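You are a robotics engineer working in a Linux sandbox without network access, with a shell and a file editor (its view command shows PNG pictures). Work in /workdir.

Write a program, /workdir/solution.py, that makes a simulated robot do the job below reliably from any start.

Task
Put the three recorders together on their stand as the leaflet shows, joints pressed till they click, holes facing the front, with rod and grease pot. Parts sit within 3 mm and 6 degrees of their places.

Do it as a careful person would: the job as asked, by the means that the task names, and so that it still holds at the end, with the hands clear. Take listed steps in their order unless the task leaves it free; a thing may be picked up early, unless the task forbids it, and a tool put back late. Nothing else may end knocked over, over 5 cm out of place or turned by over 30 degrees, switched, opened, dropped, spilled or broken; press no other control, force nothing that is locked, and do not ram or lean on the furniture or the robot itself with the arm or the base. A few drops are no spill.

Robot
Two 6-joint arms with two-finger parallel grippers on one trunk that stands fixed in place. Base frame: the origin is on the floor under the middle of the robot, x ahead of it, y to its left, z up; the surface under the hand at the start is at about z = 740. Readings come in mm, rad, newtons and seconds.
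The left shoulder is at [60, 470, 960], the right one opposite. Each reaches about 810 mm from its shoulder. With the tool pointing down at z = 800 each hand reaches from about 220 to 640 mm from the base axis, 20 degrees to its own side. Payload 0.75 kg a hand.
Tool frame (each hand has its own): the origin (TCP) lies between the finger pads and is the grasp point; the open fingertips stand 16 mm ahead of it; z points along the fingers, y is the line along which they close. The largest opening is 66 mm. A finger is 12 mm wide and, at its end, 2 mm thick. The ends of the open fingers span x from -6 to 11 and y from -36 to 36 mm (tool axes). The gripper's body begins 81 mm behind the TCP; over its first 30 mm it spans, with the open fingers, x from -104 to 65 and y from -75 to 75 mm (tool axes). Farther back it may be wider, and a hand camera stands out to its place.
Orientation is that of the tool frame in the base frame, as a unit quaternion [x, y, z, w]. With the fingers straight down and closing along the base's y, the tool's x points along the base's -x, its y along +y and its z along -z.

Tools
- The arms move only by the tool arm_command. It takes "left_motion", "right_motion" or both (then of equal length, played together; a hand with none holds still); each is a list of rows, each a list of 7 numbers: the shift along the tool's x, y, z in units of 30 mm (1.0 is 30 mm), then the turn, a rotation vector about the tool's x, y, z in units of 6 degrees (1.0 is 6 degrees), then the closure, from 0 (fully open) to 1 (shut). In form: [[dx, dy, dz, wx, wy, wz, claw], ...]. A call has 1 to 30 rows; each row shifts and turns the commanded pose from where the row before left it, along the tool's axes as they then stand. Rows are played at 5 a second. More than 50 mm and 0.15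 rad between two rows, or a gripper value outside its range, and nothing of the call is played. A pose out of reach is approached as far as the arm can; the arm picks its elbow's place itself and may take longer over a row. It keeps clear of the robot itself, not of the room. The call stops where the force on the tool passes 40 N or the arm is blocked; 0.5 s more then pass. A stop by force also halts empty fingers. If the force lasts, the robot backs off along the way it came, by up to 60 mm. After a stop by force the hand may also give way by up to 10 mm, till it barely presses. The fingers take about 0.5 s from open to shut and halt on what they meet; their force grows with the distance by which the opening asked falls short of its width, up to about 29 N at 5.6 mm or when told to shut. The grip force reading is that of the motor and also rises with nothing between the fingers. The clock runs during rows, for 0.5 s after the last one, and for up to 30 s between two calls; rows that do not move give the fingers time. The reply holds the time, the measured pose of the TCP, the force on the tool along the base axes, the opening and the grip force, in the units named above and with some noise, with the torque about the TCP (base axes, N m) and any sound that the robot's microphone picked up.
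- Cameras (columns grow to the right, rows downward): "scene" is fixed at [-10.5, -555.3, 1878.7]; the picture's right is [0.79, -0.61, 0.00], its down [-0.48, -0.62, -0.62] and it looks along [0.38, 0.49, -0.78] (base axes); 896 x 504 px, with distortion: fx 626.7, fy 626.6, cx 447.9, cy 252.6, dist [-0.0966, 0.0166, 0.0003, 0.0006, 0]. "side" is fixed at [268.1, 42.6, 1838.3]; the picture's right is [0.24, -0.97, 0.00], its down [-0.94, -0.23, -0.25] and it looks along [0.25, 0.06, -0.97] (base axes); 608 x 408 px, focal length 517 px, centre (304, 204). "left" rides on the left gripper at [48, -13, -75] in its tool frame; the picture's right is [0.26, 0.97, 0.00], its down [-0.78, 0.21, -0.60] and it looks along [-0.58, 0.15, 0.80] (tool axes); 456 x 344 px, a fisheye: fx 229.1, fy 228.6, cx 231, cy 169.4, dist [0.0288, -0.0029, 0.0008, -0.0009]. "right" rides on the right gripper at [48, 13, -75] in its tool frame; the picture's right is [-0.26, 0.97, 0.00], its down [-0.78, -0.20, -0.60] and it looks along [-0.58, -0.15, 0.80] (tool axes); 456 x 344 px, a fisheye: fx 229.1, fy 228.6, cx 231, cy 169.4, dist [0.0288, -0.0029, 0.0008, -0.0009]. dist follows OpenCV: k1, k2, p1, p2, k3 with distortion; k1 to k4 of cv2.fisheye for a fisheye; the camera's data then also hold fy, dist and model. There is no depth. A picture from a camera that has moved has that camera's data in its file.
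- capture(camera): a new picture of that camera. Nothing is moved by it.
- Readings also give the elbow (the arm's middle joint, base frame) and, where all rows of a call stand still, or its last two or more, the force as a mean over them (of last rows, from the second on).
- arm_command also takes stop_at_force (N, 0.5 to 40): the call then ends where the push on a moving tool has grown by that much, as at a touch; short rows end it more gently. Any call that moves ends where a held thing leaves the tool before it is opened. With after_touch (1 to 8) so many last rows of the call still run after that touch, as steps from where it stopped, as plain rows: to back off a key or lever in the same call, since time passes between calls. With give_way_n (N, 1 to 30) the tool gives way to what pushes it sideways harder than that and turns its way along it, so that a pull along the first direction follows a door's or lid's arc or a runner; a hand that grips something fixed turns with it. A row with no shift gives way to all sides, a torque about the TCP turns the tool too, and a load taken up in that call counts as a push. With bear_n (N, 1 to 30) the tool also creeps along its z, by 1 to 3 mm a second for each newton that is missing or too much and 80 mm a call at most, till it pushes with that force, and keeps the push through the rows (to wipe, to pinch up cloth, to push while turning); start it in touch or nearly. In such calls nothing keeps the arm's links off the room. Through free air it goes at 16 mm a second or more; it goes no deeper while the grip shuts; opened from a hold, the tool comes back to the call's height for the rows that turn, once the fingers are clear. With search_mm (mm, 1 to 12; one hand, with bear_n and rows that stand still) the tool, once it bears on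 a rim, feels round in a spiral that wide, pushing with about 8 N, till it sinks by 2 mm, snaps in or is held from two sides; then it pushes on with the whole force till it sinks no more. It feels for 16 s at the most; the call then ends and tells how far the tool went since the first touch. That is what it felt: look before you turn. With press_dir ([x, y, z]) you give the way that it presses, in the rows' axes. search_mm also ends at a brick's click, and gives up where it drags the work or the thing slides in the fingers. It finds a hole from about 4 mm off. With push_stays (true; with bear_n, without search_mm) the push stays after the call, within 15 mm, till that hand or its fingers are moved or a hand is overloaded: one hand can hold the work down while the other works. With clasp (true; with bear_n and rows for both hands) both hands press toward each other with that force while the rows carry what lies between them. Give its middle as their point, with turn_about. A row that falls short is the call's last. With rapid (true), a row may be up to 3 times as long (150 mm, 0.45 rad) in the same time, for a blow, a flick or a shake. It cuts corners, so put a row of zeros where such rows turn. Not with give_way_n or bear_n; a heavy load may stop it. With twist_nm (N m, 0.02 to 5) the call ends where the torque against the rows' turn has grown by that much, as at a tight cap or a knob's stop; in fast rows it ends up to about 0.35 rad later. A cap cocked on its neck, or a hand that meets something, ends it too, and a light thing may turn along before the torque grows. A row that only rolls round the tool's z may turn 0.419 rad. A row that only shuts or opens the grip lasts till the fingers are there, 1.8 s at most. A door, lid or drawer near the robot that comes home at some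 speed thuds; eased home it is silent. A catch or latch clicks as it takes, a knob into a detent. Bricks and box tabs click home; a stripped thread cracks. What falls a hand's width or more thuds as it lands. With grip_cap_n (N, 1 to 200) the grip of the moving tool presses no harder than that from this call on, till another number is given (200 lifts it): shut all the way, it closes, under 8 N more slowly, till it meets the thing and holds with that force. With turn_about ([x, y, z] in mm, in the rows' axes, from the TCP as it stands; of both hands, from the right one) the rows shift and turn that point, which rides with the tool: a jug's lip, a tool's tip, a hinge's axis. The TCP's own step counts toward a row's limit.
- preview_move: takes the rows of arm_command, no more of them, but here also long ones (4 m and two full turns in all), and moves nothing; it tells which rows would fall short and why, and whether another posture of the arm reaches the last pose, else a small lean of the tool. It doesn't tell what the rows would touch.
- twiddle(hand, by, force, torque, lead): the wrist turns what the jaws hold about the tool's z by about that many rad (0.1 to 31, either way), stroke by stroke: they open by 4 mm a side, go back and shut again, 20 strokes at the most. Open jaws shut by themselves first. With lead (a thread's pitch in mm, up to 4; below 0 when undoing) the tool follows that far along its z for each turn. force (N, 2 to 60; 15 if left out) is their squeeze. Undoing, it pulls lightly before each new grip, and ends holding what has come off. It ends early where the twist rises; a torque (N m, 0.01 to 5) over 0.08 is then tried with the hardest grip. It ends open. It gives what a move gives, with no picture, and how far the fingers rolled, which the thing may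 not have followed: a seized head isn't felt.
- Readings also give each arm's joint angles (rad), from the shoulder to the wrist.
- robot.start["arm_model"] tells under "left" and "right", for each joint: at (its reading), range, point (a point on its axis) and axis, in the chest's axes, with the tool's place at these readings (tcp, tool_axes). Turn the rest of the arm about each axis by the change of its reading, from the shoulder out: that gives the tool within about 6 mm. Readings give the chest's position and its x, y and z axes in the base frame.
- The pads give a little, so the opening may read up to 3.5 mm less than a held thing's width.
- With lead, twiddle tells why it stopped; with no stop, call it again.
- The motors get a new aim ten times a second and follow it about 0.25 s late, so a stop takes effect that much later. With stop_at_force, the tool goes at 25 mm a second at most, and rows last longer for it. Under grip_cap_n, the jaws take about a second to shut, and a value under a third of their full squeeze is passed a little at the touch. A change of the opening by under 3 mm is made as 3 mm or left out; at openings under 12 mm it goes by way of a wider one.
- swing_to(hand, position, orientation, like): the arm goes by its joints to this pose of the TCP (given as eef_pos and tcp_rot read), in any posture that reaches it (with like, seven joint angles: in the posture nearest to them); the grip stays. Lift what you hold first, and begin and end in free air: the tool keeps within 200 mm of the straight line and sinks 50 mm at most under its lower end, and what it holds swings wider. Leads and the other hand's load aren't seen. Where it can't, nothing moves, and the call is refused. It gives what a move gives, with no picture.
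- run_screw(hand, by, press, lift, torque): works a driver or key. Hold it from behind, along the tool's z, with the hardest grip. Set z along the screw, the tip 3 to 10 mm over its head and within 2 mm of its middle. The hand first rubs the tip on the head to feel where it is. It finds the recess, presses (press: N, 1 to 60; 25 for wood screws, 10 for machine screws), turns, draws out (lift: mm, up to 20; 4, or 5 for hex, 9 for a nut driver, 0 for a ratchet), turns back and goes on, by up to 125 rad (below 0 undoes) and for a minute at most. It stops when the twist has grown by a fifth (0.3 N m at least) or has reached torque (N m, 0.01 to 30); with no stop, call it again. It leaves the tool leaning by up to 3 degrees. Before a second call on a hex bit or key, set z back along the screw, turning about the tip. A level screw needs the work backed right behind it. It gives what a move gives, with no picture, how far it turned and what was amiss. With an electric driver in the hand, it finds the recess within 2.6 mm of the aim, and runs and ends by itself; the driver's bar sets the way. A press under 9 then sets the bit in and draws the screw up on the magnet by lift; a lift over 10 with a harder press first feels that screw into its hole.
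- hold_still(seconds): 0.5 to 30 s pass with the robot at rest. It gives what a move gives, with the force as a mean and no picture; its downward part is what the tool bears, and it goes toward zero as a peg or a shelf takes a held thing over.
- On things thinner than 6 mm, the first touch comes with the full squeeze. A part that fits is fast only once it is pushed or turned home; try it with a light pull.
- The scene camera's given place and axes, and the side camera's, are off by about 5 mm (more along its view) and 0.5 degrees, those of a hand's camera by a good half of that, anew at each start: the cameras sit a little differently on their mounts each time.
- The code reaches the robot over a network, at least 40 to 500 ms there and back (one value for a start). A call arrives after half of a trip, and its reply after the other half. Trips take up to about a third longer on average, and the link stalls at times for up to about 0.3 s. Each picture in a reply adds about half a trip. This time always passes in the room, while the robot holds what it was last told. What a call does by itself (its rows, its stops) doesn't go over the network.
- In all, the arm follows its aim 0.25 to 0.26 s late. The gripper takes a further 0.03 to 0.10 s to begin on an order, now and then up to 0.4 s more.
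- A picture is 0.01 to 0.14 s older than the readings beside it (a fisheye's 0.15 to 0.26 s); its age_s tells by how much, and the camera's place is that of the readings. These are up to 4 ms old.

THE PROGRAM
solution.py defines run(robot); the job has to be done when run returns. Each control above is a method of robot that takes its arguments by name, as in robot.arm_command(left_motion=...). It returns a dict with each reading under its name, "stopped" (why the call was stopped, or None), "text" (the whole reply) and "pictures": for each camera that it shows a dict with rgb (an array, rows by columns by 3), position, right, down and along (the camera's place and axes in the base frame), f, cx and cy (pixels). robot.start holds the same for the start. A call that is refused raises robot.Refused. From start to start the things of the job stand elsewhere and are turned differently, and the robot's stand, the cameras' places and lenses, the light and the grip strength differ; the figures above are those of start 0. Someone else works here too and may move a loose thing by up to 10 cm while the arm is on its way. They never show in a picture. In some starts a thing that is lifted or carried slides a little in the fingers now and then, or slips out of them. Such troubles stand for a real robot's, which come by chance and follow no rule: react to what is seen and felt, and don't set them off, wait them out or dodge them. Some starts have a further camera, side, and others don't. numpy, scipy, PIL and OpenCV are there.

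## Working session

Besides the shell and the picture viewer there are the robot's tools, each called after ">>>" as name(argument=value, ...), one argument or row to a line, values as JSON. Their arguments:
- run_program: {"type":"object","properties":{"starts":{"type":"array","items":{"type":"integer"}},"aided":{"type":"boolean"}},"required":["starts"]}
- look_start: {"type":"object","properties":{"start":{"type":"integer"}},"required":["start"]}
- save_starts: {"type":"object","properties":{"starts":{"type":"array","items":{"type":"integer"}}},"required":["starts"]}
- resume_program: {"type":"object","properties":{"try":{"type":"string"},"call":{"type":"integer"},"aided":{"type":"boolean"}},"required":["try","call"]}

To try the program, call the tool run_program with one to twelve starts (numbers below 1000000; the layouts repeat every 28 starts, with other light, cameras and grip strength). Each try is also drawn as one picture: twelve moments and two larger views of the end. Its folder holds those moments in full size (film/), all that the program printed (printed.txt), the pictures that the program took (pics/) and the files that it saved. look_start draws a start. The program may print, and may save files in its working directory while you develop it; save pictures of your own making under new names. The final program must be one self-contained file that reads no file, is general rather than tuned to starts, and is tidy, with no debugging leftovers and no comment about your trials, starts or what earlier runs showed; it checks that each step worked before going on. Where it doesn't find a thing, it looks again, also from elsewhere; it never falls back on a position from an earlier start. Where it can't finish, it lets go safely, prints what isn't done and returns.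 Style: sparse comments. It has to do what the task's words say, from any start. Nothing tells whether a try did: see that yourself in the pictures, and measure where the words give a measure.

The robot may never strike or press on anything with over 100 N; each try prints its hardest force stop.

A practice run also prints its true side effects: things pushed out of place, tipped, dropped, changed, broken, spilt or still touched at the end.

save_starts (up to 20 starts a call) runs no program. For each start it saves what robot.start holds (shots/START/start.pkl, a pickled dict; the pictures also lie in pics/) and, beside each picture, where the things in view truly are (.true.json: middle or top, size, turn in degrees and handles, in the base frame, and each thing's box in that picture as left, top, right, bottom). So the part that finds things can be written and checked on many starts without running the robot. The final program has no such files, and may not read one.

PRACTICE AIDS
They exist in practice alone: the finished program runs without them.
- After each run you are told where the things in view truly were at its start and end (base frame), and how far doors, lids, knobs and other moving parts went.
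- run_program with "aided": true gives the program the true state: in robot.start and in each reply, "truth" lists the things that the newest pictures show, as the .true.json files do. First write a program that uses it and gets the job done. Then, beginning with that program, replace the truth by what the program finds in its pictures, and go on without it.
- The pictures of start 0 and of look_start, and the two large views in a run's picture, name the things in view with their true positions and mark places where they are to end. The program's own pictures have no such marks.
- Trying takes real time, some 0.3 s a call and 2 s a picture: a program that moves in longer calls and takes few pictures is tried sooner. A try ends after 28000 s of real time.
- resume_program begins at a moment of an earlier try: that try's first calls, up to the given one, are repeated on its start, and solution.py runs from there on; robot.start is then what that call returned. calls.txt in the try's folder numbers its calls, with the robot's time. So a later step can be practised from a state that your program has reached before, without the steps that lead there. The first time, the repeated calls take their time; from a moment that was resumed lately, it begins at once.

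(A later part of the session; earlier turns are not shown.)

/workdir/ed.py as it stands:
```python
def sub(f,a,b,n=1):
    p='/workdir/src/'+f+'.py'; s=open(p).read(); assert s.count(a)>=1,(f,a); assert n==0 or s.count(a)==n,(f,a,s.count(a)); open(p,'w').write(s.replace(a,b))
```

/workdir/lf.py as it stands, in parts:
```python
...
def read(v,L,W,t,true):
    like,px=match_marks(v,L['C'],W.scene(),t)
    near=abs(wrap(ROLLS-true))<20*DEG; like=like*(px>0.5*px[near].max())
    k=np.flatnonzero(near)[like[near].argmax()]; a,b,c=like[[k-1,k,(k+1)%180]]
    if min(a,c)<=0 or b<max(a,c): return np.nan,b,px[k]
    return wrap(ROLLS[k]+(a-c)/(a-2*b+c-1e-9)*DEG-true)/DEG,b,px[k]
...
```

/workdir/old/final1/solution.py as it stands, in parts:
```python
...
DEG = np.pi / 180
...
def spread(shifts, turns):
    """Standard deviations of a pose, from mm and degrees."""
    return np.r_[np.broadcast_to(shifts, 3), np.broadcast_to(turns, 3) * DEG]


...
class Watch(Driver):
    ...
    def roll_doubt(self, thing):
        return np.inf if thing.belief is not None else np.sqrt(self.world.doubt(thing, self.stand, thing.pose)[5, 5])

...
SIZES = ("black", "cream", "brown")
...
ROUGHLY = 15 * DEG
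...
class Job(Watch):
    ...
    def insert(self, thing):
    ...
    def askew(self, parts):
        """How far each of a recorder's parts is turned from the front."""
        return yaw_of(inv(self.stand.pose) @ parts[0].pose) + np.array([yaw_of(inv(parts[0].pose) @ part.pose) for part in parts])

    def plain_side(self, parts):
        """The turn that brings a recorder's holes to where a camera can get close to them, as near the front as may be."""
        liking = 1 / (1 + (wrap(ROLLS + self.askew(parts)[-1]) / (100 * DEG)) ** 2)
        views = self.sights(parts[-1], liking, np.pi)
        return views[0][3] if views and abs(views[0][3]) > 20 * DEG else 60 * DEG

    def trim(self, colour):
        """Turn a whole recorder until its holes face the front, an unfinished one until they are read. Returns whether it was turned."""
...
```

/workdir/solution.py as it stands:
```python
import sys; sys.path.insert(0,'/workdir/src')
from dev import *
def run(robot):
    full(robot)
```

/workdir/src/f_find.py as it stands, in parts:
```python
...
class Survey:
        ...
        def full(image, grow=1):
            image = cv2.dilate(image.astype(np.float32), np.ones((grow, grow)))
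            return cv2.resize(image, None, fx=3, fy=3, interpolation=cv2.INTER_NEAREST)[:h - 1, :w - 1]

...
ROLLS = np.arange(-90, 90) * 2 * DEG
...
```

```bash
cd /workdir; export OMP_NUM_THREADS=1 OPENBLAS_NUM_THREADS=1; grep -n "^[A-Z_]* = " src/f_find.py src/d_parts.py; python3 - <<'E'
from ed import sub
sub('f_find','''        proud = 0.0 if angle else 0.2 if thing.colour == "cream" else 0.5
''','')
sub('f_find','''    likeness, pixels = np.zeros((2, len(ROLLS)))
''','''    likeness, pixels = np.zeros((2, len(ROLLS)))
    proud = HOLE_RIMS.get(thing.name, 0.0)
''')
sub('d_parts','''def marks(colour, kind):''','''# How far the rims of the holes stand out, in mm.
HOLE_RIMS = {"black foot": 0.25, "black middle": 0.45, "cream foot": 0.2, "cream middle": 0.25, "brown foot": 0.5, "brown middle": 0.5}


def marks(colour, kind):''')
sub('k_job','''                unsure = max(parts, key=self.roll_doubt) if len(parts) == 2 else parts[-1]
                if self.roll_doubt(unsure) > (2.2 + 0.2 * k) * DEG:
                    by = self.plain_side(unsure)
''','''                if self.roll_doubt(parts[-1]) > (2.2 + 0.2 * k) * DEG:
                    by = self.plain_side(parts[-1])
''')
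sub('k_job','''    def trim(self, colour):''','''    def trim(self, colour, doubt=8):''')
sub('k_job','''spread((0.3, 0.3, 0), (0, 0, 8)))''','''spread((0.3, 0.3, 0), (0, 0, doubt)))''')
sub('k_job','''spread((0.5, 0.5, 0), (0.3, 0.3, 2)))''','''spread((0.5, 0.5, 0), (0.3, 0.3, 1.4)))''')
sub('k_job','''                if thing.kind == "middle" or thing.colour in SIZES and (thing.belief is not None or abs(self.askew([thing])[0]) > ROUGHLY):
                    self.trim(thing.colour)
''','''                if thing.kind == "middle":
                    self.trim(thing.colour, doubt=0)
                elif thing.colour in SIZES and (thing.belief is not None or abs(self.askew([thing])[0]) > ROUGHLY):
                    self.trim(thing.colour)
''')
E
cat > stub2.py <<'E'
import sys; sys.path.insert(0,'/workdir/src')
from dev import *
def run(robot):
    full(robot,'/workdir/runs/032_start60/cp_pot.pkl')
E
cp stub2.py solution.py; grep -n "checkpoint" runs/032_start60/dev.txt | cut -c1-70; grep -n "checkpoint\|askew\|swivel" runs/032_start49/dev.txt | cut -c1-120 | sed 's/np.float64//g'
```

```text
src/f_find.py:5:CONTRAST = (tones(PALETTE) - tones(PALETTE[PAINT["table"]])) * np.float32([0.85, 0.75, 0.75])
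src/f_find.py:6:LEEWAY = np.float32([0.26, 0.11, 0.06]) + np.float32([0.1, 0.2, 0.25]) * np.abs(CONTRAST)
src/f_find.py:113:ROLLS = np.arange(-90, 90) * 2 * DEG
src/d_parts.py:6:SCALES = {"brown": (1.0, 1.0), "cream": (0.76, 0.689), "black": (0.635, 0.521)}
src/d_parts.py:7:TRIM = {"brown": "cream", "cream": "brown", "black": "cream"}
src/d_parts.py:8:STAND_TOP = 24.0
src/d_parts.py:9:PEGS = {"brown": (-88.5, 6.7, 86.0), "cream": (-16.0, 4.7, 66.0), "black": (46.3, 3.8, 55.0)}
src/d_parts.py:82:RESTS = {
src/d_parts.py:88:CRADLE_Z = 31.8
src/d_parts.py:120:FINGERS = {side: finger_shape(side) for side in (1, -1)}
src/d_parts.py:121:PALM = [box((-32, 32), (-76, 76), (-113, -80), "robot"), box((-32, 32), (-34, 34), (-225, -113), "robot"),
src/d_parts.py:124:PLATFORM = [box((-400, 235), (-700, 700), (500, 840), "robot")]
src/d_parts.py:125:TURRET = [tube(110, -150, 20)]
src/d_parts.py:128:FINGER_BALLS = np.array([(x, 1.4 + 14 * t, 15 - 73 * t, 1.8 + 9 * t) for t in (0, 0.09, 0.2) for x in (-0.7 - 16 * t, 9.2 + 4 * t)]
src/d_parts.py:132:PALM_BALLS = np.array([(x, y, -97, 18) for x in (-12, 12) for y in range(-60, 61, 24)]
src/d_parts.py:135:FOREARM_BALLS = np.array([(0, 0, z, 38) for z in range(50, 300, 45)] + [(0, 0, 0, 55)], float)
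79:    == checkpoint survey call 51 clock 133.6 cpu 21 [stand [-8.7 -4
152:    == checkpoint black foot call 130 clock 298.3 cpu 44 [stand [-
218:    == checkpoint cream foot call 198 clock 424.0 cpu 55 [stand [-
271:    == checkpoint brown foot call 265 clock 532.0 cpu 68 [stand [-
305:    == checkpoint pot call 302 clock 596.2 cpu 73 [stand [-8.8 -4.
441:    == checkpoint black middle call 444 clock 855.5 cpu 100 [stand
503:    == checkpoint cream middle call 514 clock 981.9 cpu 113 [stand
591:    == checkpoint brown middle call 614 clock 1174.8 cpu 132 [stan
644:    == checkpoint rod call 688 clock 1287.5 cpu 140 [stand [-8.5 -
880:    == checkpoint black head call 959 clock 1785.9 cpu 197 [stand 
947:    == checkpoint cream head call 1046 clock 1942.8 cpu 211 [stand
1013:    == checkpoint brown head call 1137 clock 2104.2 cpu 226 [stan
59:    == checkpoint survey call 38 clock 99.1 cpu 17 [stand [-7.5 -0.3 -0. ] tilt 0.0/0 yaw 30.5/30.0]
109:    == checkpoint black foot call 107 clock 213.7 cpu 34 [stand [-8.1 -0.5 -0. ] tilt 0.0/0 yaw 30.6/30.0] [black fo
168:    == checkpoint cream foot call 166 clock 323.4 cpu 44 [stand [-7.8 -0.7 -0. ] tilt 0.1/0 yaw 30.1/30.0] [cream fo
216:    == checkpoint brown foot call 214 clock 437.3 cpu 61 [stand [-7.6 -1.  -0.1] tilt 0.1/0 yaw 30.2/30.0] [brown fo
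247:    == checkpoint pot call 257 clock 501.8 cpu 65 [stand [-8.2 -1.  -0.1] tilt 0.1/0 yaw 30.0/30.0] [pot [0.2 0.6 0.
263:    askew black [1.14] 0.0 [(1.5)]
326:    askew black [0.39 0.85] 0.0 [(2.4), (0.8)]
327:    swivel black middle by -124.1 cost 2.2
350:    askew black [-122.32 -121.88] -123.23390743337055 [(1.1), (0.6)]
351:    == checkpoint black middle call 373 clock 748.2 cpu 92 [stand [-8.3 -0.6 -0.1] tilt 0.1/0 yaw 29.9/30.0] [black 
362:    askew cream [0.73] 0.0 [(1.0)]
416:    askew cream [1.72 2.67] 0.0 [(1.2), (0.7)]
417:    == checkpoint cream middle call 448 clock 898.1 cpu 105 [stand [-8.3 -0.6 -0.1] tilt 0.1/0 yaw 30.0/30.0] [cream
424:    askew brown [-0.57] 0.0 [(0.9)]
478:    askew brown [-0.59  0.33] 0.0 [(1.5), (0.7)]
479:    == checkpoint brown middle call 524 clock 1030.8 cpu 121 [stand [-8.  -0.6 -0.1] tilt 0.1/0 yaw 30.0/30.0] [brow
533:    == checkpoint rod call 593 clock 1152.7 cpu 130 [stand [-7.8 -0.6 -0.1] tilt 0.1/0 yaw 30.0/30.0] [rod [ 2.  -0.
538:    askew black [-120.97 -120.47] -123.23390743337055 [(1.3), (0.9)]
627:    askew black [-121.91 -121.38 -120.57] -123.23390743337055 [(1.3), (0.9), (1.0)]
628:    swivel black head by 121.2 cost 5.3
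644:    askew black [0.88 1.42 1.41] -123.23390743337055 [(1.4), (0.9), (1.1)]
645:    == checkpoint black head call 733 clock 1431.8 cpu 158 [stand [-7.8 -1.1 -0.1] tilt 0.1/0 yaw 30.1/30.0] [black 
653:    askew cream [0.01 2.11] 0.0 [(1.1), (0.8)]
709:    == checkpoint cream head call 820 clock 1598.0 cpu 173 [stand [-7.5 -0.9 -0.1] tilt 0.1/0 yaw 30.1/30.0] [cream 
715:    askew brown [-0.9  -0.43] 0.0 [(1.6), (1.0)]
770:    == checkpoint brown head call 890 clock 1741.1 cpu 185 [stand [-7.6 -0.7 -0.1] tilt 0.1/0 yaw 30.0/30.0] [brown 
782:    askew black [0.73 1.28 0.8 ] -123.23390743337055 [(1.4), (1.0), (1.0)]
792:    askew cream [0.46 2.44 2.85] 0.0 [(1.2), (0.9), (0.9)]
793:    swivel cream middle by -1.7 cost 0.1
808:    askew cream [-2.49 -0.53 -0.6 ] 0.0 [(1.0), (0.7), (0.9)]
817:    askew brown [-0.53  0.1   1.01] 0.0 [(1.4), (0.7), (1.0)]
825:    askew black [0.49 1.01 0.57] -123.23390743337055 [(1.4), (1.0), (1.1)]
833:    askew cream [-2.17 -0.38 -0.8 ] 0.0 [(0.9), (0.7), (0.8)]
840:    askew brown [-0.59  1.02  2.08] 0.0 [(1.2), (0.8), (1.0)]
```

>>> resume_program(
  try="032_start60",
  call=302,
  aided=true,
)

```text
start 60: the program ran to its end; ended at 1917 s after 693 calls; force stops 0; side effects: none; picture: runs/033_start60/film.png
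truly, at the start (base frame, mm): recorder stand middle [538.0, 221.0, 783.0], turned 14.0 degrees; brown foot joint middle [434.0, -240.0, 792.0], turned -77.0 degrees; cream foot joint middle [402.0, 479.0, 776.0], turned -149.0 degrees; black foot joint middle [601.0, -223.0, 767.0], turned 65.0 degrees; cleaning rod middle [490.0, -99.0, 772.0], turned -120.0 degrees; cork grease pot middle [531.0, 670.0, 750.0], turned -34.0 degrees; brown middle joint middle [546.0, -4.0, 772.0], turned -120.0 degrees; brown head joint middle [569.0, 516.0, 772.0], turned -71.0 degrees; cream middle joint middle [517.0, -52.0, 772.0], turned -120.0 degrees; cream head joint middle [613.0, 388.0, 772.0], turned -71.0 degrees; black middle joint middle [573.0, 44.0, 772.0], turned -120.0 degrees; black head joint middle [592.0, 450.0, 772.0], turned -71.0 degrees; long felted rest middle [536.0, -26.0, 756.0], turned -120.0 degrees; short felted rest middle [591.0, 452.0, 755.0], turned -71.0 degrees
truly, at the end (base frame, mm): recorder stand middle [538.0, 221.0, 783.0], turned 14.0 degrees; brown foot joint middle [452.0, 200.0, 816.0], turned 14.0 degrees; cream foot joint middle [522.0, 218.0, 800.0], turned 14.0 degrees; black foot joint middle [582.0, 232.0, 791.0], turned 11.0 degrees; cleaning rod middle [631.0, 276.0, 876.0], turned 118.0 degrees; cork grease pot middle [640.0, 221.0, 774.0], turned 9.0 degrees; brown middle joint middle [452.0, 200.0, 967.0], turned 12.0 degrees; brown head joint middle [453.0, 199.0, 1148.0], turned 14.0 degrees; cream middle joint middle [522.0, 218.0, 904.0], turned 15.0 degrees; cream head joint middle [522.0, 218.0, 1029.0], turned 14.0 degrees; black middle joint middle [582.0, 232.0, 869.0], turned 11.0 degrees; black head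 joint middle [583.0, 232.0, 964.0], turned 15.0 degrees
All three recorders, the rod and the pot are in place.
```

```bash
cd /workdir; grep -n "askew\|swivel\|turned\|checkpoint black\|marks black\|face black\|show\|MISS\|NOWAY\|STRETCH\|SHORT\|travel\|!!" runs/033_start60/dev.txt | sed 's/np.float64//g' | cut -c1-330
```

```text
1:    face black foot stand ('0.75', 'left')
4:    marks black foot px 176/186 at -2 like 0.58 odds 0.92
6:    face black foot stand ('0.86', 'left')
8:    marks black foot px 197/207 at -2 like 0.65 odds 0.99
10:    face black foot stand ('0.72', 'left')
11:    marks black foot px 171/175 at 0 like 0.56 odds 1.00
13:    askew black [-1.35] 0.0 [(1.3)]
51:    face black middle held
52:    show black middle 0.63 [ 25. -21.]
58:    marks black middle px 505/583 at -6 like 0.41 odds 0.57
60:    face black middle held ('1.16', 'right')
62:    marks black middle px 801/864 at -6 like 0.48 odds 0.82
64:    face black middle held ('1.28', 'right')
66:    marks black middle px 701/729 at -2 like 0.65 odds 1.00
68:    face black middle held ('1.18', 'right')
69:    marks black middle px 217/223 at 2 like 0.79 odds 1.00
93:    face black middle stand ('0.90', 'left')
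97:    marks black middle px 550/567 at 0 like 0.59 odds 1.00
99:    face black middle stand ('0.88', 'left')
102:    marks black middle px 710/790 at 0 like 0.69 odds 1.00
104:    askew black [-1.02 -0.59] 0.0 [(1.5), (0.9)]
105:    == checkpoint black middle call 411 clock 799.8 cpu 27 [stand [-8.6 -4.4 -0.1] tilt 0.1/0 yaw 13.2/14.0] [black foot [-0.2 -0.4 -0.4] tilt 0.3/0 yaw 12.2/12.0] [black middle [ 0.2 -0.5 -0.4] tilt 0.3/0 yaw 12.7/13.0]
114:    askew cream [0.16] 0.0 [(0.9)]
159:    askew cream [0.49 1.34] 0.0 [(1.3), (0.8)]
167:    askew brown [-0.49] 0.0 [(1.2)]
194:    show brown middle 0.49 [ 29. -23.]
230:    askew brown [-0.85 -1.06] 0.0 [(1.4), (0.8)]
277:    face black middle stand ('0.38', 'left')
281:    marks black middle px 321/337 at 2 like 0.57 odds 0.97
283:    face black middle stand ('0.43', 'left')
287:    marks black middle px 290/347 at 2 like 0.69 odds 1.00
289:    face black foot stand ('0.34', 'left')
290:    askew black [0.04 0.54] 0.0 [(1.9), (1.1)]
328:    face black head held ('0.22', 'right')
329:    show black head 1.12 [ 0. -4.]
335:    marks black head px 1009/1010 at -2 like 0.84 odds 0.99
337:    face black head held ('0.99', 'right')
339:    marks black head px 1047/1101 at -2 like 0.83 odds 1.00
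361:    == checkpoint black head call 730 clock 1375.3 cpu 79 [stand [-8.4 -4.7 -0.2] tilt 0.1/0 yaw 13.2/14.0] [black foot [-0.2 -0.3 -0.5] tilt 0.3/0 yaw 13.3/12.0] [black middle [ 0.3 -0.3 -0.4] tilt 0.3/0 yaw 13.8/13.0] [black head [ 1.  -0.4  0.1] tilt 0.5/1 yaw 13.5/17.0]
369:    askew cream [0.96 1.38] 0.0 [(1.3), (1.0)]
427:    askew brown [-0.15 -0.16] 0.0 [(1.2), (0.9)]
489:    face black middle stand ('0.35', 'left')
497:    marks black middle px 437/468 at 2 like 0.68 odds 1.00
499:    face black foot stand ('0.28', 'left')
500:    face black head stand ('0.49', 'left')
502:    marks black head px 784/905 at 4 like 0.89 odds 1.00
504:    face black head stand ('0.43', 'left')
505:    marks black head px 546/589 at 2 like 0.92 odds 1.00
507:    askew black [-0.25  0.25  3.36] 0.0 [(1.8), (0.9), (1.1)]
508:    swivel black middle by -1.6 cost 0.2
515:    turned -1.4
517:    face black middle stand ('0.54', 'left')
524:    marks black middle px 557/601 at 0 like 0.56 odds 1.00
526:    face black middle stand ('0.43', 'left')
528:    marks black middle px 310/340 at 0 like 0.58 odds 1.00
530:    face black middle stand ('0.32', 'left')
531:    marks black middle px 255/271 at -2 like 0.50 odds 0.99
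533:    face black foot stand ('0.26', 'left')
534:    face black head stand ('0.33', 'left')
537:    marks black head px 548/600 at 0 like 0.91 odds 1.00
539:    face black head stand ('0.42', 'left')
543:    marks black head px 605/644 at 0 like 0.90 odds 1.00
545:    askew black [-1.03 -0.58  2.6 ] 0.0 [(2.1), (1.4), (1.0)]
557:    askew cream [0.81 1.41 0.45] 0.0 [(0.9), (0.7), (1.1)]
565:    askew brown [-0.21 -0.45  0.62] 0.0 [(1.1), (0.8), (0.8)]
566:    face black middle stand ('0.35', 'left')
571:    marks black middle px 261/290 at -2 like 0.40 odds 0.50
573:    face black middle stand ('0.31', 'left')
575:    marks black middle px 308/348 at -2 like 0.64 odds 0.99
577:    face black foot stand ('0.16', 'left')
578:    face black head stand ('0.32', 'left')
581:    marks black head px 478/524 at 0 like 0.92 odds 1.00
583:    askew black [-1.56 -1.12  1.99] 0.0 [(1.8), (1.0), (1.2)]
596:    askew cream [0.81 1.51 0.26] 0.0 [(0.9), (0.7), (0.9)]
611:    askew brown [-0.28 -0.52  0.87] 0.0 [(1.0), (0.7), (0.8)]
614:    !! All three recorders, the rod and the pot are in place.
```

```bash
cd /workdir; export OMP_NUM_THREADS=1 OPENBLAS_NUM_THREADS=1; python3 build.py; diff old/final1/solution.py solution.py; grep -n "trace\|focus\|checkpoint\|open(" solution.py; python3 -c "import ast;ast.parse(open('solution.py').read())"; python3 -m pyflakes solution.py 2>/dev/null | head; mkdir -p old/final2; cp -r solution.py src old/final2/; md5sum solution.py
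```

```text
/workdir/solution.py 2495 lines, widest 152
542a543,546
> # How far the rims of the holes stand out, in mm.
> HOLE_RIMS = {"black foot": 0.25, "black middle": 0.45, "cream foot": 0.2, "cream middle": 0.25, "brown foot": 0.5, "brown middle": 0.5}
> 
> 
703c707
<         self.lean = np.zeros(6)
---
>         self.lean, self.trail, self.balked = np.zeros(6), [], 0
1057a1062
>     proud = HOLE_RIMS.get(thing.name, 0.0)
1059c1064
<         r, distance = thing.solids[0].radius(z), np.linalg.norm((x, y, eye_z - z))
---
>         r, distance = thing.solids[0].radius(z) + proud, np.linalg.norm((x, y, eye_z - z))
1071c1076
<             points = apply(T, heading(ahead * 2 * DEG - np.pi / 2) * thing.solids[0].radius(heights) + heights * EZ)
---
>             points = apply(T, heading(ahead * 2 * DEG - np.pi / 2) * (thing.solids[0].radius(heights) + proud) + heights * EZ)
1092a1098
> ELBOW_BEND = 0.37
1148c1154
<         ok = (self.chain.slack(q) > 0.04) & (q[..., 2] > 0.25) & (q[..., 2] < 2.85)
---
>         ok = (self.chain.slack(q) > 0.04) & (q[..., 2] > ELBOW_BEND) & (q[..., 2] < 2.85)
1158c1164
<         q = np.linspace(a, b, int(np.abs(b - a) @ REACHES / 22) + 2)
---
>         q = np.linspace(a, b, int(np.abs(b - a) @ REACHES / 22) + 2)[1:]
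1166,1167c1172,1173
<     def ways_out(self, q, ends, margin):
<         """A tree of postures that take the hand up, back or sideways from q."""
---
>     def ways_out(self, q, ends, margin, trail=()):
>         """A tree of postures that take the hand from q back along its trail, and up, back or sideways."""
1168a1175,1180
>         node = tree[0]
>         for k, step in enumerate(trail):
>             if not self.passable(node[0], step, ends, 5):
>                 break
>             node = (step, node)
>             tree += [node] * (k % 3 == 2)
1180c1192
<     def route(self, start, goal, rng, margin=22.0):
---
>     def route(self, start, goal, rng, trail=(), margin=22.0):
1182c1194
<         ends = [(q, self.clear(q[None])[0]) for q in (start, goal)]
---
>         ends = [(q, has if has > -FAR else 5) for q, has in zip((start, goal), self.clear(np.array([start, goal])))]
1185c1197
<         trees = [self.ways_out(q, ends, margin) for q in (start, goal)]
---
>         trees = [self.ways_out(start, ends, margin, () if margin > 12 else trail), self.ways_out(goal, ends, margin)]
1208c1220
<         return self.route(start, goal, rng, 12.0) if margin > 12 else None
---
>         return self.route(start, goal, rng, trail, 12.0) if margin > 12 else None
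1320a1333,1335
>         for q in postures[:np.abs(np.array(postures) - arm.q).max(1).argmin() + 1]:
>             if not arm.trail or np.abs(q - arm.trail[0]) @ REACHES > 30:
>                 arm.trail = [q, *arm.trail[:150]]
1388a1404,1411
>     def way_to(self, arm, goal):
>         """A clear way to a posture, or None. Rows can't bend a stretched elbow, so the joints do that first."""
>         if arm.q[2] < ELBOW_BEND:
>             _, _, wrist, tool = arm.chain.links(arm.q)
>             inward = unit(arm.chain.base[:3, 3] - wrist[:3, 3])
>             self.play(arm, arm.chain.nearest(moved(tool, 6 * inward), arm.q)[None], swing=True)
>         return Room(self.world, arm).route(arm.q, goal, self.rng, arm.trail)
> 
1392c1415
<             path = path or Room(self.world, arm).route(arm.q, goal, self.rng)
---
>             path = path or self.way_to(arm, goal)
1396a1420
>                 arm.balked = 0
1397a1422,1424
>         arm.balked += 1
>         if arm.balked > 15:
>             raise RuntimeError(f"the {arm.name} arm is boxed in")
1628c1655
<             path = Room(self.world, arm).route(arm.q, goal, self.rng)
---
>             path = self.way_to(arm, goal)
1776c1803,1805
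<         variance = 0.5 + 225 / pixels[k]
---
>         z, across = np.mean([mark[0] for mark in marks(thing.colour, thing.kind)]), unit(np.array((-y, x)))
>         sideways = across @ self.world.doubt(thing, camera, thing.pose @ shift(z=z))[:2, :2] @ across
>         variance = 0.5 + 225 / pixels[k] + max(sideways - 0.15 ** 2, 0) / (thing.solids[0].radius(z) * DEG) ** 2
2305c2334
<             self.world.loosen(self.things[thing.colour + " foot"], spread((0.5, 0.5, 0), (0.3, 0.3, 2)))
---
>             self.world.loosen(self.things[thing.colour + " foot"], spread((0.5, 0.5, 0), (0.3, 0.3, 1.4)))
2365,2368c2394,2397
<     def plain_side(self, parts):
<         """The turn that brings a recorder's holes to where a camera can get close to them, as near the front as may be."""
<         liking = 1 / (1 + (wrap(ROLLS + self.askew(parts)[-1]) / (100 * DEG)) ** 2)
<         views = self.sights(parts[-1], liking, np.pi)
---
>     def plain_side(self, part):
>         """The turn that brings a joint's holes to where a camera can get close to them, as near the front as may be."""
>         liking = 1 / (1 + (wrap(ROLLS + self.askew([part])[0]) / (100 * DEG)) ** 2)
>         views = self.sights(part, liking, np.pi)
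2371c2400
<     def trim(self, colour):
---
>     def trim(self, colour, doubt=8):
2374c2403
<         self.world.loosen(parts[0], spread((0.3, 0.3, 0), (0, 0, 8)))
---
>         self.world.loosen(parts[0], spread((0.3, 0.3, 0), (0, 0, doubt)))
2382c2411
<                     by = self.plain_side(parts)
---
>                     by = self.plain_side(parts[-1])
2421c2450,2452
<                 if thing.kind in ("foot", "head") and (thing.belief is not None or abs(self.askew([thing])[0]) > ROUGHLY):
---
>                 if thing.kind == "middle":
>                     self.trim(thing.colour, doubt=0)
>                 elif thing.colour in SIZES and (thing.belief is not None or abs(self.askew([thing])[0]) > ROUGHLY):
2433c2464
<             except Trouble as trouble:
---
>             except Exception as trouble:
2438c2469
<             except Trouble as trouble:
---
>             except Exception as trouble:
2218:        left = np.trace(np.linalg.inv(np.linalg.inv(prior) + across[:, :, None] * across[:, None]), axis1=1, axis2=2)
2219:        score = 6 * np.sqrt(left / np.trace(prior)) + 0.3 * cost + distance / 150 + 0.3 * np.abs(q - arm.q).max(1)
a710629e8308e8dac07a5121c862e980  solution.py
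```

>>> run_program(
  starts=[88,105,101,96],
)

```text
start 88: the program ran to its end; ended at 2016 s after 1094 calls; force stops 0; side effects: none; picture: runs/034_start88/film.png
truly, at the start (base frame, mm): recorder stand middle [538.0, 221.0, 783.0], turned 14.0 degrees; brown foot joint middle [434.0, -240.0, 792.0], turned -77.0 degrees; cream foot joint middle [402.0, 479.0, 776.0], turned -149.0 degrees; black foot joint middle [601.0, -223.0, 767.0], turned 65.0 degrees; cleaning rod middle [490.0, -99.0, 772.0], turned -120.0 degrees; cork grease pot middle [531.0, 670.0, 750.0], turned -34.0 degrees; brown middle joint middle [546.0, -4.0, 772.0], turned -120.0 degrees; brown head joint middle [569.0, 516.0, 772.0], turned -71.0 degrees; cream middle joint middle [517.0, -52.0, 772.0], turned -120.0 degrees; cream head joint middle [613.0, 388.0, 772.0], turned -71.0 degrees; black middle joint middle [573.0, 44.0, 772.0], turned -120.0 degrees; black head joint middle [592.0, 450.0, 772.0], turned -71.0 degrees; long felted rest middle [536.0, -26.0, 756.0], turned -120.0 degrees; short felted rest middle [591.0, 452.0, 755.0], turned -71.0 degrees
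truly, at the end (base frame, mm): recorder stand middle [537.0, 222.0, 783.0], turned 14.0 degrees; brown foot joint middle [452.0, 201.0, 816.0], turned 14.0 degrees; cream foot joint middle [522.0, 218.0, 800.0], turned 13.0 degrees; black foot joint middle [582.0, 233.0, 791.0], turned 13.0 degrees; cleaning rod middle [633.0, 272.0, 876.0], turned 117.0 degrees; cork grease pot middle [639.0, 222.0, 774.0], turned 25.0 degrees; brown middle joint middle [452.0, 201.0, 966.0], turned 14.0 degrees; brown head joint middle [452.0, 201.0, 1148.0], turned 14.0 degrees; cream middle joint middle [522.0, 218.0, 904.0], turned 14.0 degrees; cream head joint middle [522.0, 218.0, 1029.0], turned 15.0 degrees; black middle joint middle [582.0, 233.0, 869.0], turned 14.0 degrees; black head joint middle [582.0, 233.0, 964.0], turned 16.0 degrees
All three recorders, the rod and the pot are in place.

start 105: the program ran to its end; ended at 1568 s after 874 calls; force stops 0; side effects: none; picture: runs/034_start105/film.png
truly, at the start (base frame, mm): recorder stand middle [501.0, 156.0, 783.0], turned 30.0 degrees; brown foot joint middle [361.0, -323.0, 792.0], turned 110.0 degrees; cream foot joint middle [426.0, 578.0, 776.0], turned -106.0 degrees; black foot joint middle [598.0, -223.0, 767.0], turned -55.0 degrees; cleaning rod middle [426.0, -211.0, 772.0], turned -96.0 degrees; cork grease pot middle [505.0, 529.0, 750.0], turned -80.0 degrees; brown middle joint middle [438.0, -102.0, 772.0], turned -96.0 degrees; brown head joint middle [439.0, 458.0, 772.0], turned -94.0 degrees; cream middle joint middle [432.0, -157.0, 772.0], turned -96.0 degrees; cream head joint middle [429.0, 323.0, 772.0], turned -94.0 degrees; black middle joint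 middle [443.0, -47.0, 772.0], turned -96.0 degrees; black head joint middle [434.0, 388.0, 772.0], turned -94.0 degrees; long felted rest middle [438.0, -126.0, 756.0], turned -96.0 degrees; short felted rest middle [434.0, 390.0, 755.0], turned -94.0 degrees; recorder leaflet middle [778.0, 117.0, 873.0], turned -92.0 degrees
truly, at the end (base frame, mm): recorder stand middle [501.0, 156.0, 783.0], turned 30.0 degrees; brown foot joint middle [425.0, 112.0, 816.0], turned 30.0 degrees; cream foot joint middle [488.0, 149.0, 800.0], turned 29.0 degrees; black foot joint middle [541.0, 180.0, 791.0], turned 32.0 degrees; cleaning rod middle [573.0, 234.0, 876.0], turned 29.0 degrees; cork grease pot middle [598.0, 185.0, 774.0], turned 80.0 degrees; brown middle joint middle [425.0, 112.0, 966.0], turned 30.0 degrees; brown head joint middle [426.0, 113.0, 1148.0], turned 31.0 degrees; cream middle joint middle [488.0, 149.0, 904.0], turned 29.0 degrees; cream head joint middle [488.0, 149.0, 1029.0], turned 29.0 degrees; black middle joint middle [541.0, 180.0, 869.0], turned 31.0 degrees; black head joint middle [541.0, 179.0, 964.0], turned 29.0 degrees; long felted rest middle [438.0, -126.0, 756.0], turned -97.0 degrees; short felted rest middle [434.0, 391.0, 755.0], turned -95.0 degrees
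All three recorders, the rod and the pot are in place.

start 101: the program ran to its end; ended at 1603 s after 901 calls; force stops 0; side effects: none; picture: runs/034_start101/film.png
truly, at the start (base frame, mm): recorder stand middle [486.0, 33.0, 783.0], turned 30.0 degrees; brown foot joint middle [419.0, -462.0, 792.0], turned 57.0 degrees; cream foot joint middle [366.0, 393.0, 776.0], turned -121.0 degrees; black foot joint middle [560.0, -408.0, 767.0], turned 109.0 degrees; cleaning rod middle [591.0, -343.0, 772.0], turned -95.0 degrees; cork grease pot middle [444.0, 443.0, 750.0], turned 70.0 degrees; brown middle joint middle [601.0, -234.0, 772.0], turned -95.0 degrees; brown head joint middle [511.0, 337.0, 772.0], turned -85.0 degrees; cream middle joint middle [595.0, -289.0, 772.0], turned -95.0 degrees; cream head joint middle [522.0, 203.0, 772.0], turned -85.0 degrees; black middle joint middle [605.0, -179.0, 772.0], turned -95.0 degrees; black head joint middle [517.0, 268.0, 772.0], turned -85.0 degrees
truly, at the end (base frame, mm): recorder stand middle [484.0, 34.0, 783.0], turned 29.0 degrees; brown foot joint middle [407.0, -8.0, 816.0], turned 30.0 degrees; cream foot joint middle [470.0, 27.0, 800.0], turned 27.0 degrees; black foot joint middle [525.0, 56.0, 791.0], turned 28.0 degrees; cleaning rod middle [563.0, 110.0, 876.0], turned -29.0 degrees; cork grease pot middle [582.0, 60.0, 774.0], turned 104.0 degrees; brown middle joint middle [407.0, -9.0, 967.0], turned 27.0 degrees; brown head joint middle [408.0, -8.0, 1148.0], turned 30.0 degrees; cream middle joint middle [470.0, 27.0, 904.0], turned 28.0 degrees; cream head joint middle [471.0, 27.0, 1029.0], turned 28.0 degrees; black middle joint middle [525.0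, 56.0, 869.0], turned 28.0 degrees; black head joint middle [525.0, 56.0, 964.0], turned 28.0 degrees
the fingers missed the black head
All three recorders, the rod and the pot are in place.

start 96: the program ran to its end; ended at 1811 s after 945 calls; force stops 0; side effects: none; picture: runs/034_start96/film.png
truly, at the start (base frame, mm): recorder stand middle [558.0, 179.0, 783.0], turned -33.0 degrees; brown foot joint middle [429.0, -303.0, 792.0], turned -83.0 degrees; cream foot joint middle [352.0, 540.0, 776.0], turned -103.0 degrees; black foot joint middle [508.0, -310.0, 767.0], turned -76.0 degrees; cleaning rod middle [585.0, -161.0, 772.0], turned -93.0 degrees; cork grease pot middle [647.0, 431.0, 750.0], turned -20.0 degrees; brown middle joint middle [591.0, -52.0, 772.0], turned -93.0 degrees; brown head joint middle [499.0, 485.0, 772.0], turned -85.0 degrees; cream middle joint middle [588.0, -107.0, 772.0], turned -93.0 degrees; cream head joint middle [511.0, 351.0, 772.0], turned -85.0 degrees; black middle joint middle [594.0, 3.0, 772.0], turned -93.0 degrees; black head joint middle [505.0, 415.0, 772.0], turned -85.0 degrees; short felted rest middle [505.0, 418.0, 755.0], turned -85.0 degrees; long felted rest middle [593.0, -75.0, 756.0], turned -93.0 degrees
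truly, at the end (base frame, mm): recorder stand middle [558.0, 178.0, 783.0], turned -33.0 degrees; brown foot joint middle [484.0, 226.0, 816.0], turned -33.0 degrees; cream foot joint middle [545.0, 187.0, 800.0], turned -33.0 degrees; black foot joint middle [597.0, 154.0, 791.0], turned -31.0 degrees; cleaning rod middle [658.0, 150.0, 877.0], turned -11.0 degrees; cork grease pot middle [628.0, 105.0, 774.0], turned -36.0 degrees; brown middle joint middle [484.0, 226.0, 966.0], turned -32.0 degrees; brown head joint middle [485.0, 226.0, 1148.0], turned -33.0 degrees; cream middle joint middle [545.0, 187.0, 904.0], turned -33.0 degrees; cream head joint middle [545.0, 187.0, 1029.0], turned -34.0 degrees; black middle joint middle [597.0, 154.0, 869.0], turned -34.0 degrees; black head joint middle [597.0, 154.0, 964.0], turned -33.0 degrees
the pot did not go in
All three recorders, the rod and the pot are in place.
```

```bash
cd /workdir; md5sum solution.py old/final2/solution.py; ls runs | tail -6; for r in runs/034_*; do echo $r; cat $r/printed.txt; done
```

```text
a710629e8308e8dac07a5121c862e980  solution.py
a710629e8308e8dac07a5121c862e980  old/final2/solution.py
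032_start60
033_start60
034_start101
034_start105
034_start88
034_start96
runs/034_start101
the fingers missed the black head
All three recorders, the rod and the pot are in place.
runs/034_start105
All three recorders, the rod and the pot are in place.
runs/034_start88
All three recorders, the rod and the pot are in place.
runs/034_start96
the pot did not go in
All three recorders, the rod and the pot are in place.
```

View /workdir/runs/034_start88/film.png

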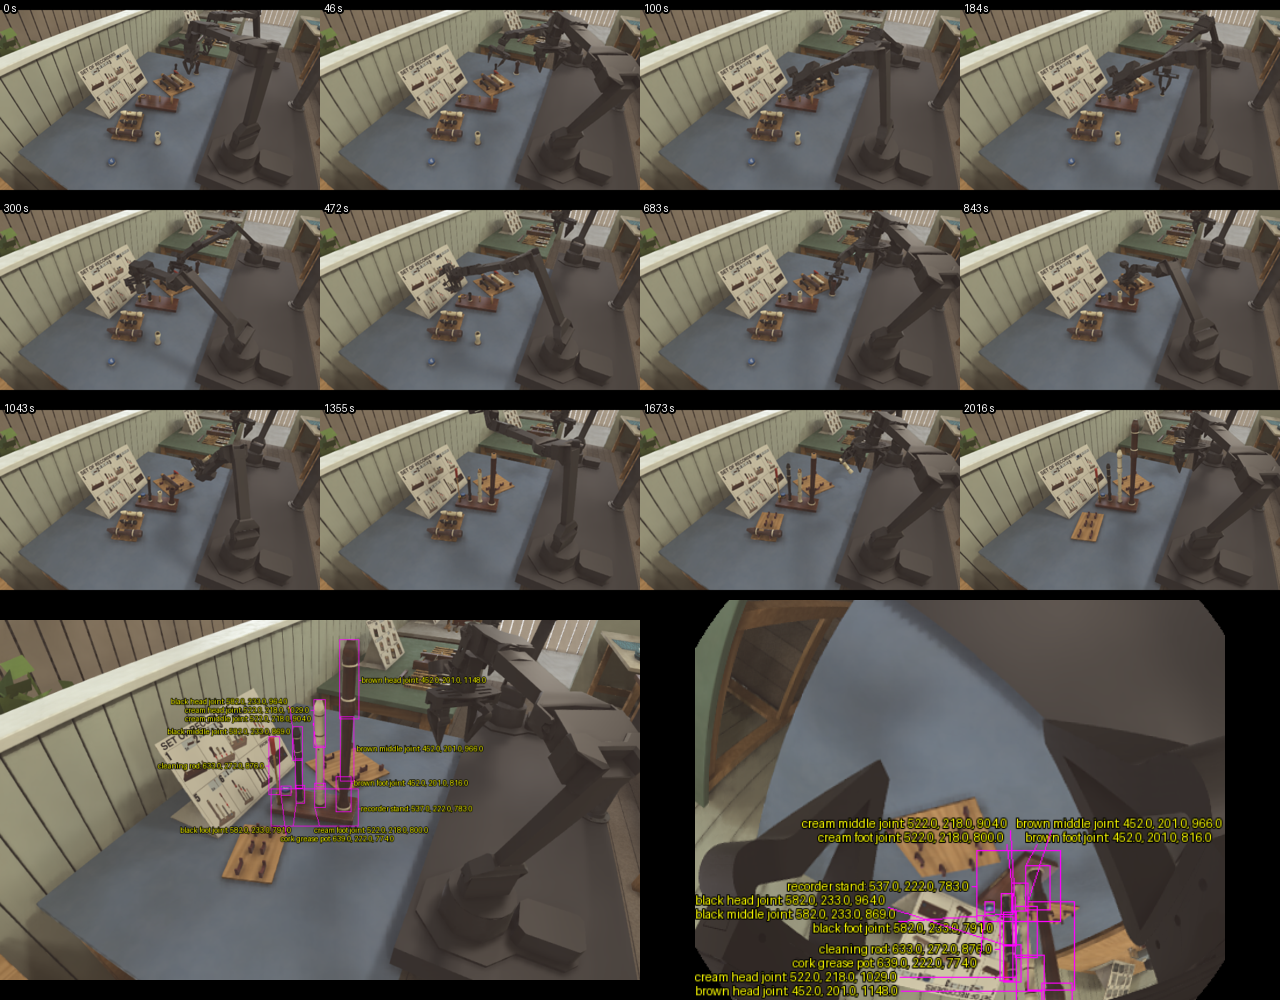

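>>> run_program(
  starts=[98,86,111,85,97,103],
)

```text
start 98: the program ran to its end; ended at 1475 s after 851 calls; force stops 0; side effects: none; picture: runs/035_start98/film.png
truly, at the start (base frame, mm): recorder stand middle [488.0, 78.0, 783.0], turned 20.0 degrees; brown foot joint middle [516.0, -362.0, 792.0], turned -26.0 degrees; cream foot joint middle [645.0, 406.0, 776.0], turned -111.0 degrees; black foot joint middle [618.0, -340.0, 767.0], turned -56.0 degrees; cleaning rod middle [622.0, -260.0, 772.0], turned -90.0 degrees; cork grease pot middle [481.0, 543.0, 750.0], turned -72.0 degrees; brown middle joint middle [621.0, -150.0, 772.0], turned -90.0 degrees; brown head joint middle [470.0, 384.0, 772.0], turned -66.0 degrees; cream middle joint middle [621.0, -205.0, 772.0], turned -90.0 degrees; cream head joint middle [526.0, 261.0, 772.0], turned -66.0 degrees; black middle joint middle [620.0, -95.0, 772.0], turned -90.0 degrees; black head joint middle [499.0, 321.0, 772.0], turned -66.0 degrees; long felted rest middle [624.0, -174.0, 756.0], turned -90.0 degrees; short felted rest middle [498.0, 323.0, 755.0], turned -66.0 degrees
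truly, at the end (base frame, mm): recorder stand middle [488.0, 78.0, 783.0], turned 20.0 degrees; brown foot joint middle [405.0, 48.0, 816.0], turned 20.0 degrees; cream foot joint middle [472.0, 73.0, 800.0], turned 18.0 degrees; black foot joint middle [531.0, 94.0, 791.0], turned 20.0 degrees; cleaning rod middle [573.0, 140.0, 877.0], turned -3.0 degrees; cork grease pot middle [589.0, 89.0, 774.0], turned -96.0 degrees; brown middle joint middle [405.0, 48.0, 966.0], turned 19.0 degrees; brown head joint middle [406.0, 49.0, 1148.0], turned 19.0 degrees; cream middle joint middle [472.0, 73.0, 904.0], turned 18.0 degrees; cream head joint middle [473.0, 73.0, 1029.0], turned 18.0 degrees; black middle joint middle [531.0, 94.0, 869.0], turned 21.0 degrees; black head joint middle [531.0, 94.0, 963.0], turned 21.0 degrees
the pot did not go in
the brown head slid in the fingers
All three recorders, the rod and the pot are in place.

start 86: the program ran to its end; ended at 1335 s after 777 calls; force stops 0; side effects: none; picture: runs/035_start86/film.png
truly, at the start (base frame, mm): recorder stand middle [552.0, 94.0, 783.0], turned -119.0 degrees; brown foot joint middle [423.0, -331.0, 792.0], turned -82.0 degrees; cream foot joint middle [337.0, 469.0, 776.0], turned -156.0 degrees; black foot joint middle [530.0, -365.0, 767.0], turned -65.0 degrees; cleaning rod middle [557.0, -254.0, 772.0], turned -90.0 degrees; cork grease pot middle [533.0, 549.0, 750.0], turned -107.0 degrees; brown middle joint middle [558.0, -145.0, 772.0], turned -90.0 degrees; brown head joint middle [584.0, 425.0, 772.0], turned -88.0 degrees; cream middle joint middle [557.0, -200.0, 772.0], turned -90.0 degrees; cream head joint middle [589.0, 290.0, 772.0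], turned -88.0 degrees; black middle joint middle [557.0, -90.0, 772.0], turned -90.0 degrees; black head joint middle [587.0, 355.0, 772.0], turned -88.0 degrees; long felted rest middle [560.0, -168.0, 756.0], turned -90.0 degrees
truly, at the end (base frame, mm): recorder stand middle [551.0, 95.0, 783.0], turned -119.0 degrees; brown foot joint middle [593.0, 172.0, 816.0], turned -117.0 degrees; cream foot joint middle [559.0, 109.0, 800.0], turned -117.0 degrees; black foot joint middle [529.0, 55.0, 791.0], turned -116.0 degrees; cleaning rod middle [524.0, -10.0, 876.0], turned -42.0 degrees; cork grease pot middle [483.0, 20.0, 774.0], turned -81.0 degrees; brown middle joint middle [593.0, 172.0, 966.0], turned -118.0 degrees; brown head joint middle [593.0, 172.0, 1148.0], turned -117.0 degrees; cream middle joint middle [559.0, 109.0, 904.0], turned -120.0 degrees; cream head joint middle [559.0, 109.0, 1029.0], turned -119.0 degrees; black middle joint middle [529.0, 55.0, 869.0], turned -118.0 degrees; black head joint middle [529.0, 54.0, 964.0], turned -117.0 degrees
swing_to was refused: it found no way there; nothing moved
the stand is not where it was
All three recorders, the rod and the pot are in place.

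start 111: the program ran to its end; ended at 1214 s after 667 calls; force stops 0; side effects: none; picture: runs/035_start111/film.png
truly, at the start (base frame, mm): recorder stand middle [489.0, 96.0, 783.0], turned -85.0 degrees; brown foot joint middle [382.0, -250.0, 792.0], turned -79.0 degrees; cream foot joint middle [385.0, 550.0, 776.0], turned -35.0 degrees; black foot joint middle [513.0, -332.0, 767.0], turned 133.0 degrees; cleaning rod middle [563.0, -257.0, 772.0], turned -90.0 degrees; cork grease pot middle [606.0, 530.0, 750.0], turned -69.0 degrees; brown middle joint middle [563.0, -148.0, 772.0], turned -90.0 degrees; brown head joint middle [536.0, 426.0, 772.0], turned -96.0 degrees; cream middle joint middle [562.0, -203.0, 772.0], turned -90.0 degrees; cream head joint middle [521.0, 291.0, 772.0], turned -96.0 degrees; black middle joint middle [562.0, -93.0, 772.0], turned -90.0 degrees; black head joint middle [529.0, 356.0, 772.0], turned -96.0 degrees; long felted rest middle [565.0, -171.0, 756.0], turned -90.0 degrees
truly, at the end (base frame, mm): recorder stand middle [489.0, 96.0, 783.0], turned -85.0 degrees; brown foot joint middle [482.0, 184.0, 816.0], turned -86.0 degrees; cream foot joint middle [488.0, 112.0, 800.0], turned -87.0 degrees; black foot joint middle [492.0, 50.0, 791.0], turned -87.0 degrees; cleaning rod middle [528.0, -5.0, 876.0], turned -53.0 degrees; cork grease pot middle [473.0, -3.0, 774.0], turned -114.0 degrees; brown middle joint middle [482.0, 184.0, 966.0], turned -87.0 degrees; brown head joint middle [482.0, 183.0, 1148.0], turned -88.0 degrees; cream middle joint middle [488.0, 112.0, 904.0], turned -86.0 degrees; cream head joint middle [488.0, 112.0, 1029.0], turned -85.0 degrees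; black middle joint middle [492.0, 50.0, 869.0], turned -86.0 degrees; black head joint middle [493.0, 50.0, 964.0], turned -86.0 degrees
the pot is not where it was
swing_to was refused: it found no way there; nothing moved
All three recorders, the rod and the pot are in place.

start 85: the program ran to its end; ended at 1484 s after 751 calls; force stops 0; side effects: none; picture: runs/035_start85/film.png
truly, at the start (base frame, mm): recorder stand middle [438.0, 157.0, 783.0], turned -29.0 degrees; brown foot joint middle [444.0, -247.0, 792.0], turned 167.0 degrees; cream foot joint middle [404.0, 571.0, 776.0], turned -133.0 degrees; black foot joint middle [519.0, -294.0, 767.0], turned -127.0 degrees; cleaning rod middle [425.0, -180.0, 772.0], turned -87.0 degrees; cork grease pot middle [610.0, 569.0, 750.0], turned -94.0 degrees; brown middle joint middle [420.0, -71.0, 772.0], turned -87.0 degrees; brown head joint middle [440.0, 463.0, 772.0], turned -119.0 degrees; cream middle joint middle [422.0, -126.0, 772.0], turned -87.0 degrees; cream head joint middle [375.0, 345.0, 772.0], turned -119.0 degrees; black middle joint middle [417.0, -16.0, 772.0], turned -87.0 degrees; black head joint middle [406.0, 402.0, 772.0], turned -119.0 degrees; long felted rest middle [424.0, -94.0, 756.0], turned -87.0 degrees
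truly, at the end (base frame, mm): recorder stand middle [438.0, 157.0, 783.0], turned -29.0 degrees; brown foot joint middle [361.0, 200.0, 816.0], turned -30.0 degrees; cream foot joint middle [424.0, 164.0, 800.0], turned -32.0 degrees; black foot joint middle [479.0, 135.0, 791.0], turned -28.0 degrees; cleaning rod middle [539.0, 133.0, 877.0], turned 13.0 degrees; cork grease pot middle [513.0, 88.0, 774.0], turned -143.0 degrees; brown middle joint middle [361.0, 200.0, 966.0], turned -29.0 degrees; brown head joint middle [361.0, 200.0, 1148.0], turned -29.0 degrees; cream middle joint middle [424.0, 164.0, 904.0], turned -30.0 degrees; cream head joint middle [424.0, 164.0, 1029.0], turned -30.0 degrees; black middle joint middle [479.0, 135.0, 869.0], turned -29.0 degrees; black head joint middle [479.0, 134.0, 964.0], turned -27.0 degrees; short felted rest middle [407.0, 403.0, 755.0], turned -119.0 degrees; long felted rest middle [424.0, -94.0, 756.0], turned -87.0 degrees
the cream middle did not go in
All three recorders, the rod and the pot are in place.

start 97: the program ran to its end; ended at 1446 s after 802 calls; force stops 0; side effects: none; picture: runs/035_start97/film.png
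truly, at the start (base frame, mm): recorder stand middle [439.0, 87.0, 783.0], turned 163.0 degrees; brown foot joint middle [465.0, -367.0, 792.0], turned -96.0 degrees; cream foot joint middle [405.0, 424.0, 776.0], turned -113.0 degrees; black foot joint middle [528.0, -401.0, 767.0], turned -118.0 degrees; cleaning rod middle [547.0, -275.0, 772.0], turned -74.0 degrees; cork grease pot middle [477.0, 364.0, 750.0], turned -108.0 degrees; brown middle joint middle [517.0, -170.0, 772.0], turned -74.0 degrees; brown head joint middle [617.0, 374.0, 772.0], turned -71.0 degrees; cream middle joint middle [531.0, -223.0, 772.0], turned -74.0 degrees; cream head joint middle [661.0, 247.0, 772.0], turned -71.0 degrees; black middle joint middle [501.0, -117.0, 772.0], turned -74.0 degrees; black head joint middle [640.0, 308.0, 772.0], turned -71.0 degrees; long felted rest middle [526.0, -192.0, 756.0], turned -74.0 degrees; short felted rest middle [639.0, 311.0, 755.0], turned -71.0 degrees
truly, at the end (base frame, mm): recorder stand middle [531.0, 75.0, 783.0], turned 163.0 degrees; brown foot joint middle [616.0, 49.0, 816.0], turned 164.0 degrees; cream foot joint middle [547.0, 71.0, 800.0], turned 162.0 degrees; black foot joint middle [487.0, 89.0, 791.0], turned 164.0 degrees; cleaning rod middle [429.0, 78.0, 876.0], turned -38.0 degrees; cork grease pot middle [445.0, 126.0, 774.0], turned -105.0 degrees; brown middle joint middle [616.0, 49.0, 966.0], turned 162.0 degrees; brown head joint middle [616.0, 49.0, 1148.0], turned 164.0 degrees; cream middle joint middle [547.0, 71.0, 904.0], turned 163.0 degrees; cream head joint middle [547.0, 70.0, 1029.0], turned 162.0 degrees; black middle joint middle [487.0, 89.0, 869.0], turned 164.0 degrees; black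 head joint middle [487.0, 89.0, 964.0], turned 164.0 degrees
the fingers missed the black head
All three recorders, the rod and the pot are in place.

start 103: the program ran to its end; ended at 1643 s after 798 calls; force stops 0; side effects: none; picture: runs/035_start103/film.png
truly, at the start (base frame, mm): recorder stand middle [516.0, 171.0, 783.0], turned -150.0 degrees; brown foot joint middle [391.0, -278.0, 792.0], turned 93.0 degrees; cream foot joint middle [567.0, 571.0, 776.0], turned 97.0 degrees; black foot joint middle [453.0, -251.0, 767.0], turned -113.0 degrees; cleaning rod middle [499.0, -175.0, 772.0], turned -89.0 degrees; cork grease pot middle [429.0, 535.0, 750.0], turned -102.0 degrees; brown middle joint middle [497.0, -65.0, 772.0], turned -89.0 degrees; brown head joint middle [568.0, 494.0, 772.0], turned -82.0 degrees; cream middle joint middle [498.0, -120.0, 772.0], turned -89.0 degrees; cream head joint middle [588.0, 360.0, 772.0], turned -82.0 degrees; black middle joint middle [495.0, -10.0, 772.0], turned -89.0 degrees; black head joint middle [578.0, 424.0, 772.0], turned -82.0 degrees; short felted rest middle [578.0, 427.0, 755.0], turned -82.0 degrees; long felted rest middle [500.0, -89.0, 756.0], turned -89.0 degrees
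truly, at the end (base frame, mm): recorder stand middle [516.0, 171.0, 783.0], turned -149.0 degrees; brown foot joint middle [592.0, 216.0, 816.0], turned -148.0 degrees; cream foot joint middle [530.0, 179.0, 800.0], turned -150.0 degrees; black foot joint middle [476.0, 148.0, 791.0], turned -149.0 degrees; cleaning rod middle [440.0, 94.0, 877.0], turned -43.0 degrees; cork grease pot middle [419.0, 142.0, 774.0], turned 174.0 degrees; brown middle joint middle [592.0, 216.0, 966.0], turned -150.0 degrees; brown head joint middle [592.0, 216.0, 1148.0], turned -150.0 degrees; cream middle joint middle [530.0, 179.0, 904.0], turned -149.0 degrees; cream head joint middle [530.0, 179.0, 1029.0], turned -149.0 degrees; black middle joint middle [476.0, 148.0, 869.0], turned -149.0 degrees; black head joint middle [476.0, 147.0, 964.0], turned -151.0 degrees
swing_to was refused: it found no way there; nothing moved
All three recorders, the rod and the pot are in place.
```

```bash
cd /workdir; md5sum solution.py; ls runs/035_start97 runs/035_start97/film; for s in 86 111 103; do echo == $s; grep -c swing_to runs/035_start$s/calls.txt; grep -n -i -B2 -A2 "refus" runs/035_start$s/calls.txt | cut -c1-260; done; head -5 runs/035_start86/calls.txt | cut -c1-200; grep -l "swing_to was refused" runs/*/printed.txt
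```

```text
a710629e8308e8dac07a5121c862e980  solution.py
runs/035_start97:
calls.txt
film
film.png
pics
printed.txt
solution.py

runs/035_start97/film:
00_0s.png
01_35s.png
02_91s.png
03_140s.png
04_227s.png
05_332s.png
06_513s.png
07_710s.png
08_877s.png
09_1030s.png
10_1271s.png
11_1446s.png
== 86
47
== 111
39
== 103
48
1 2.6 s arm_command
2 5.2 s arm_command
3 5.3 s capture
4 11.9 s capture
5 17.6 s arm_command
runs/019_start3/printed.txt
runs/020_start12/printed.txt
runs/021_start21/printed.txt
runs/022_start21/printed.txt
runs/022_start8/printed.txt
runs/023_start30/printed.txt
runs/025_start66/printed.txt
runs/029_start83/printed.txt
runs/035_start103/printed.txt
runs/035_start111/printed.txt
runs/035_start86/printed.txt
```

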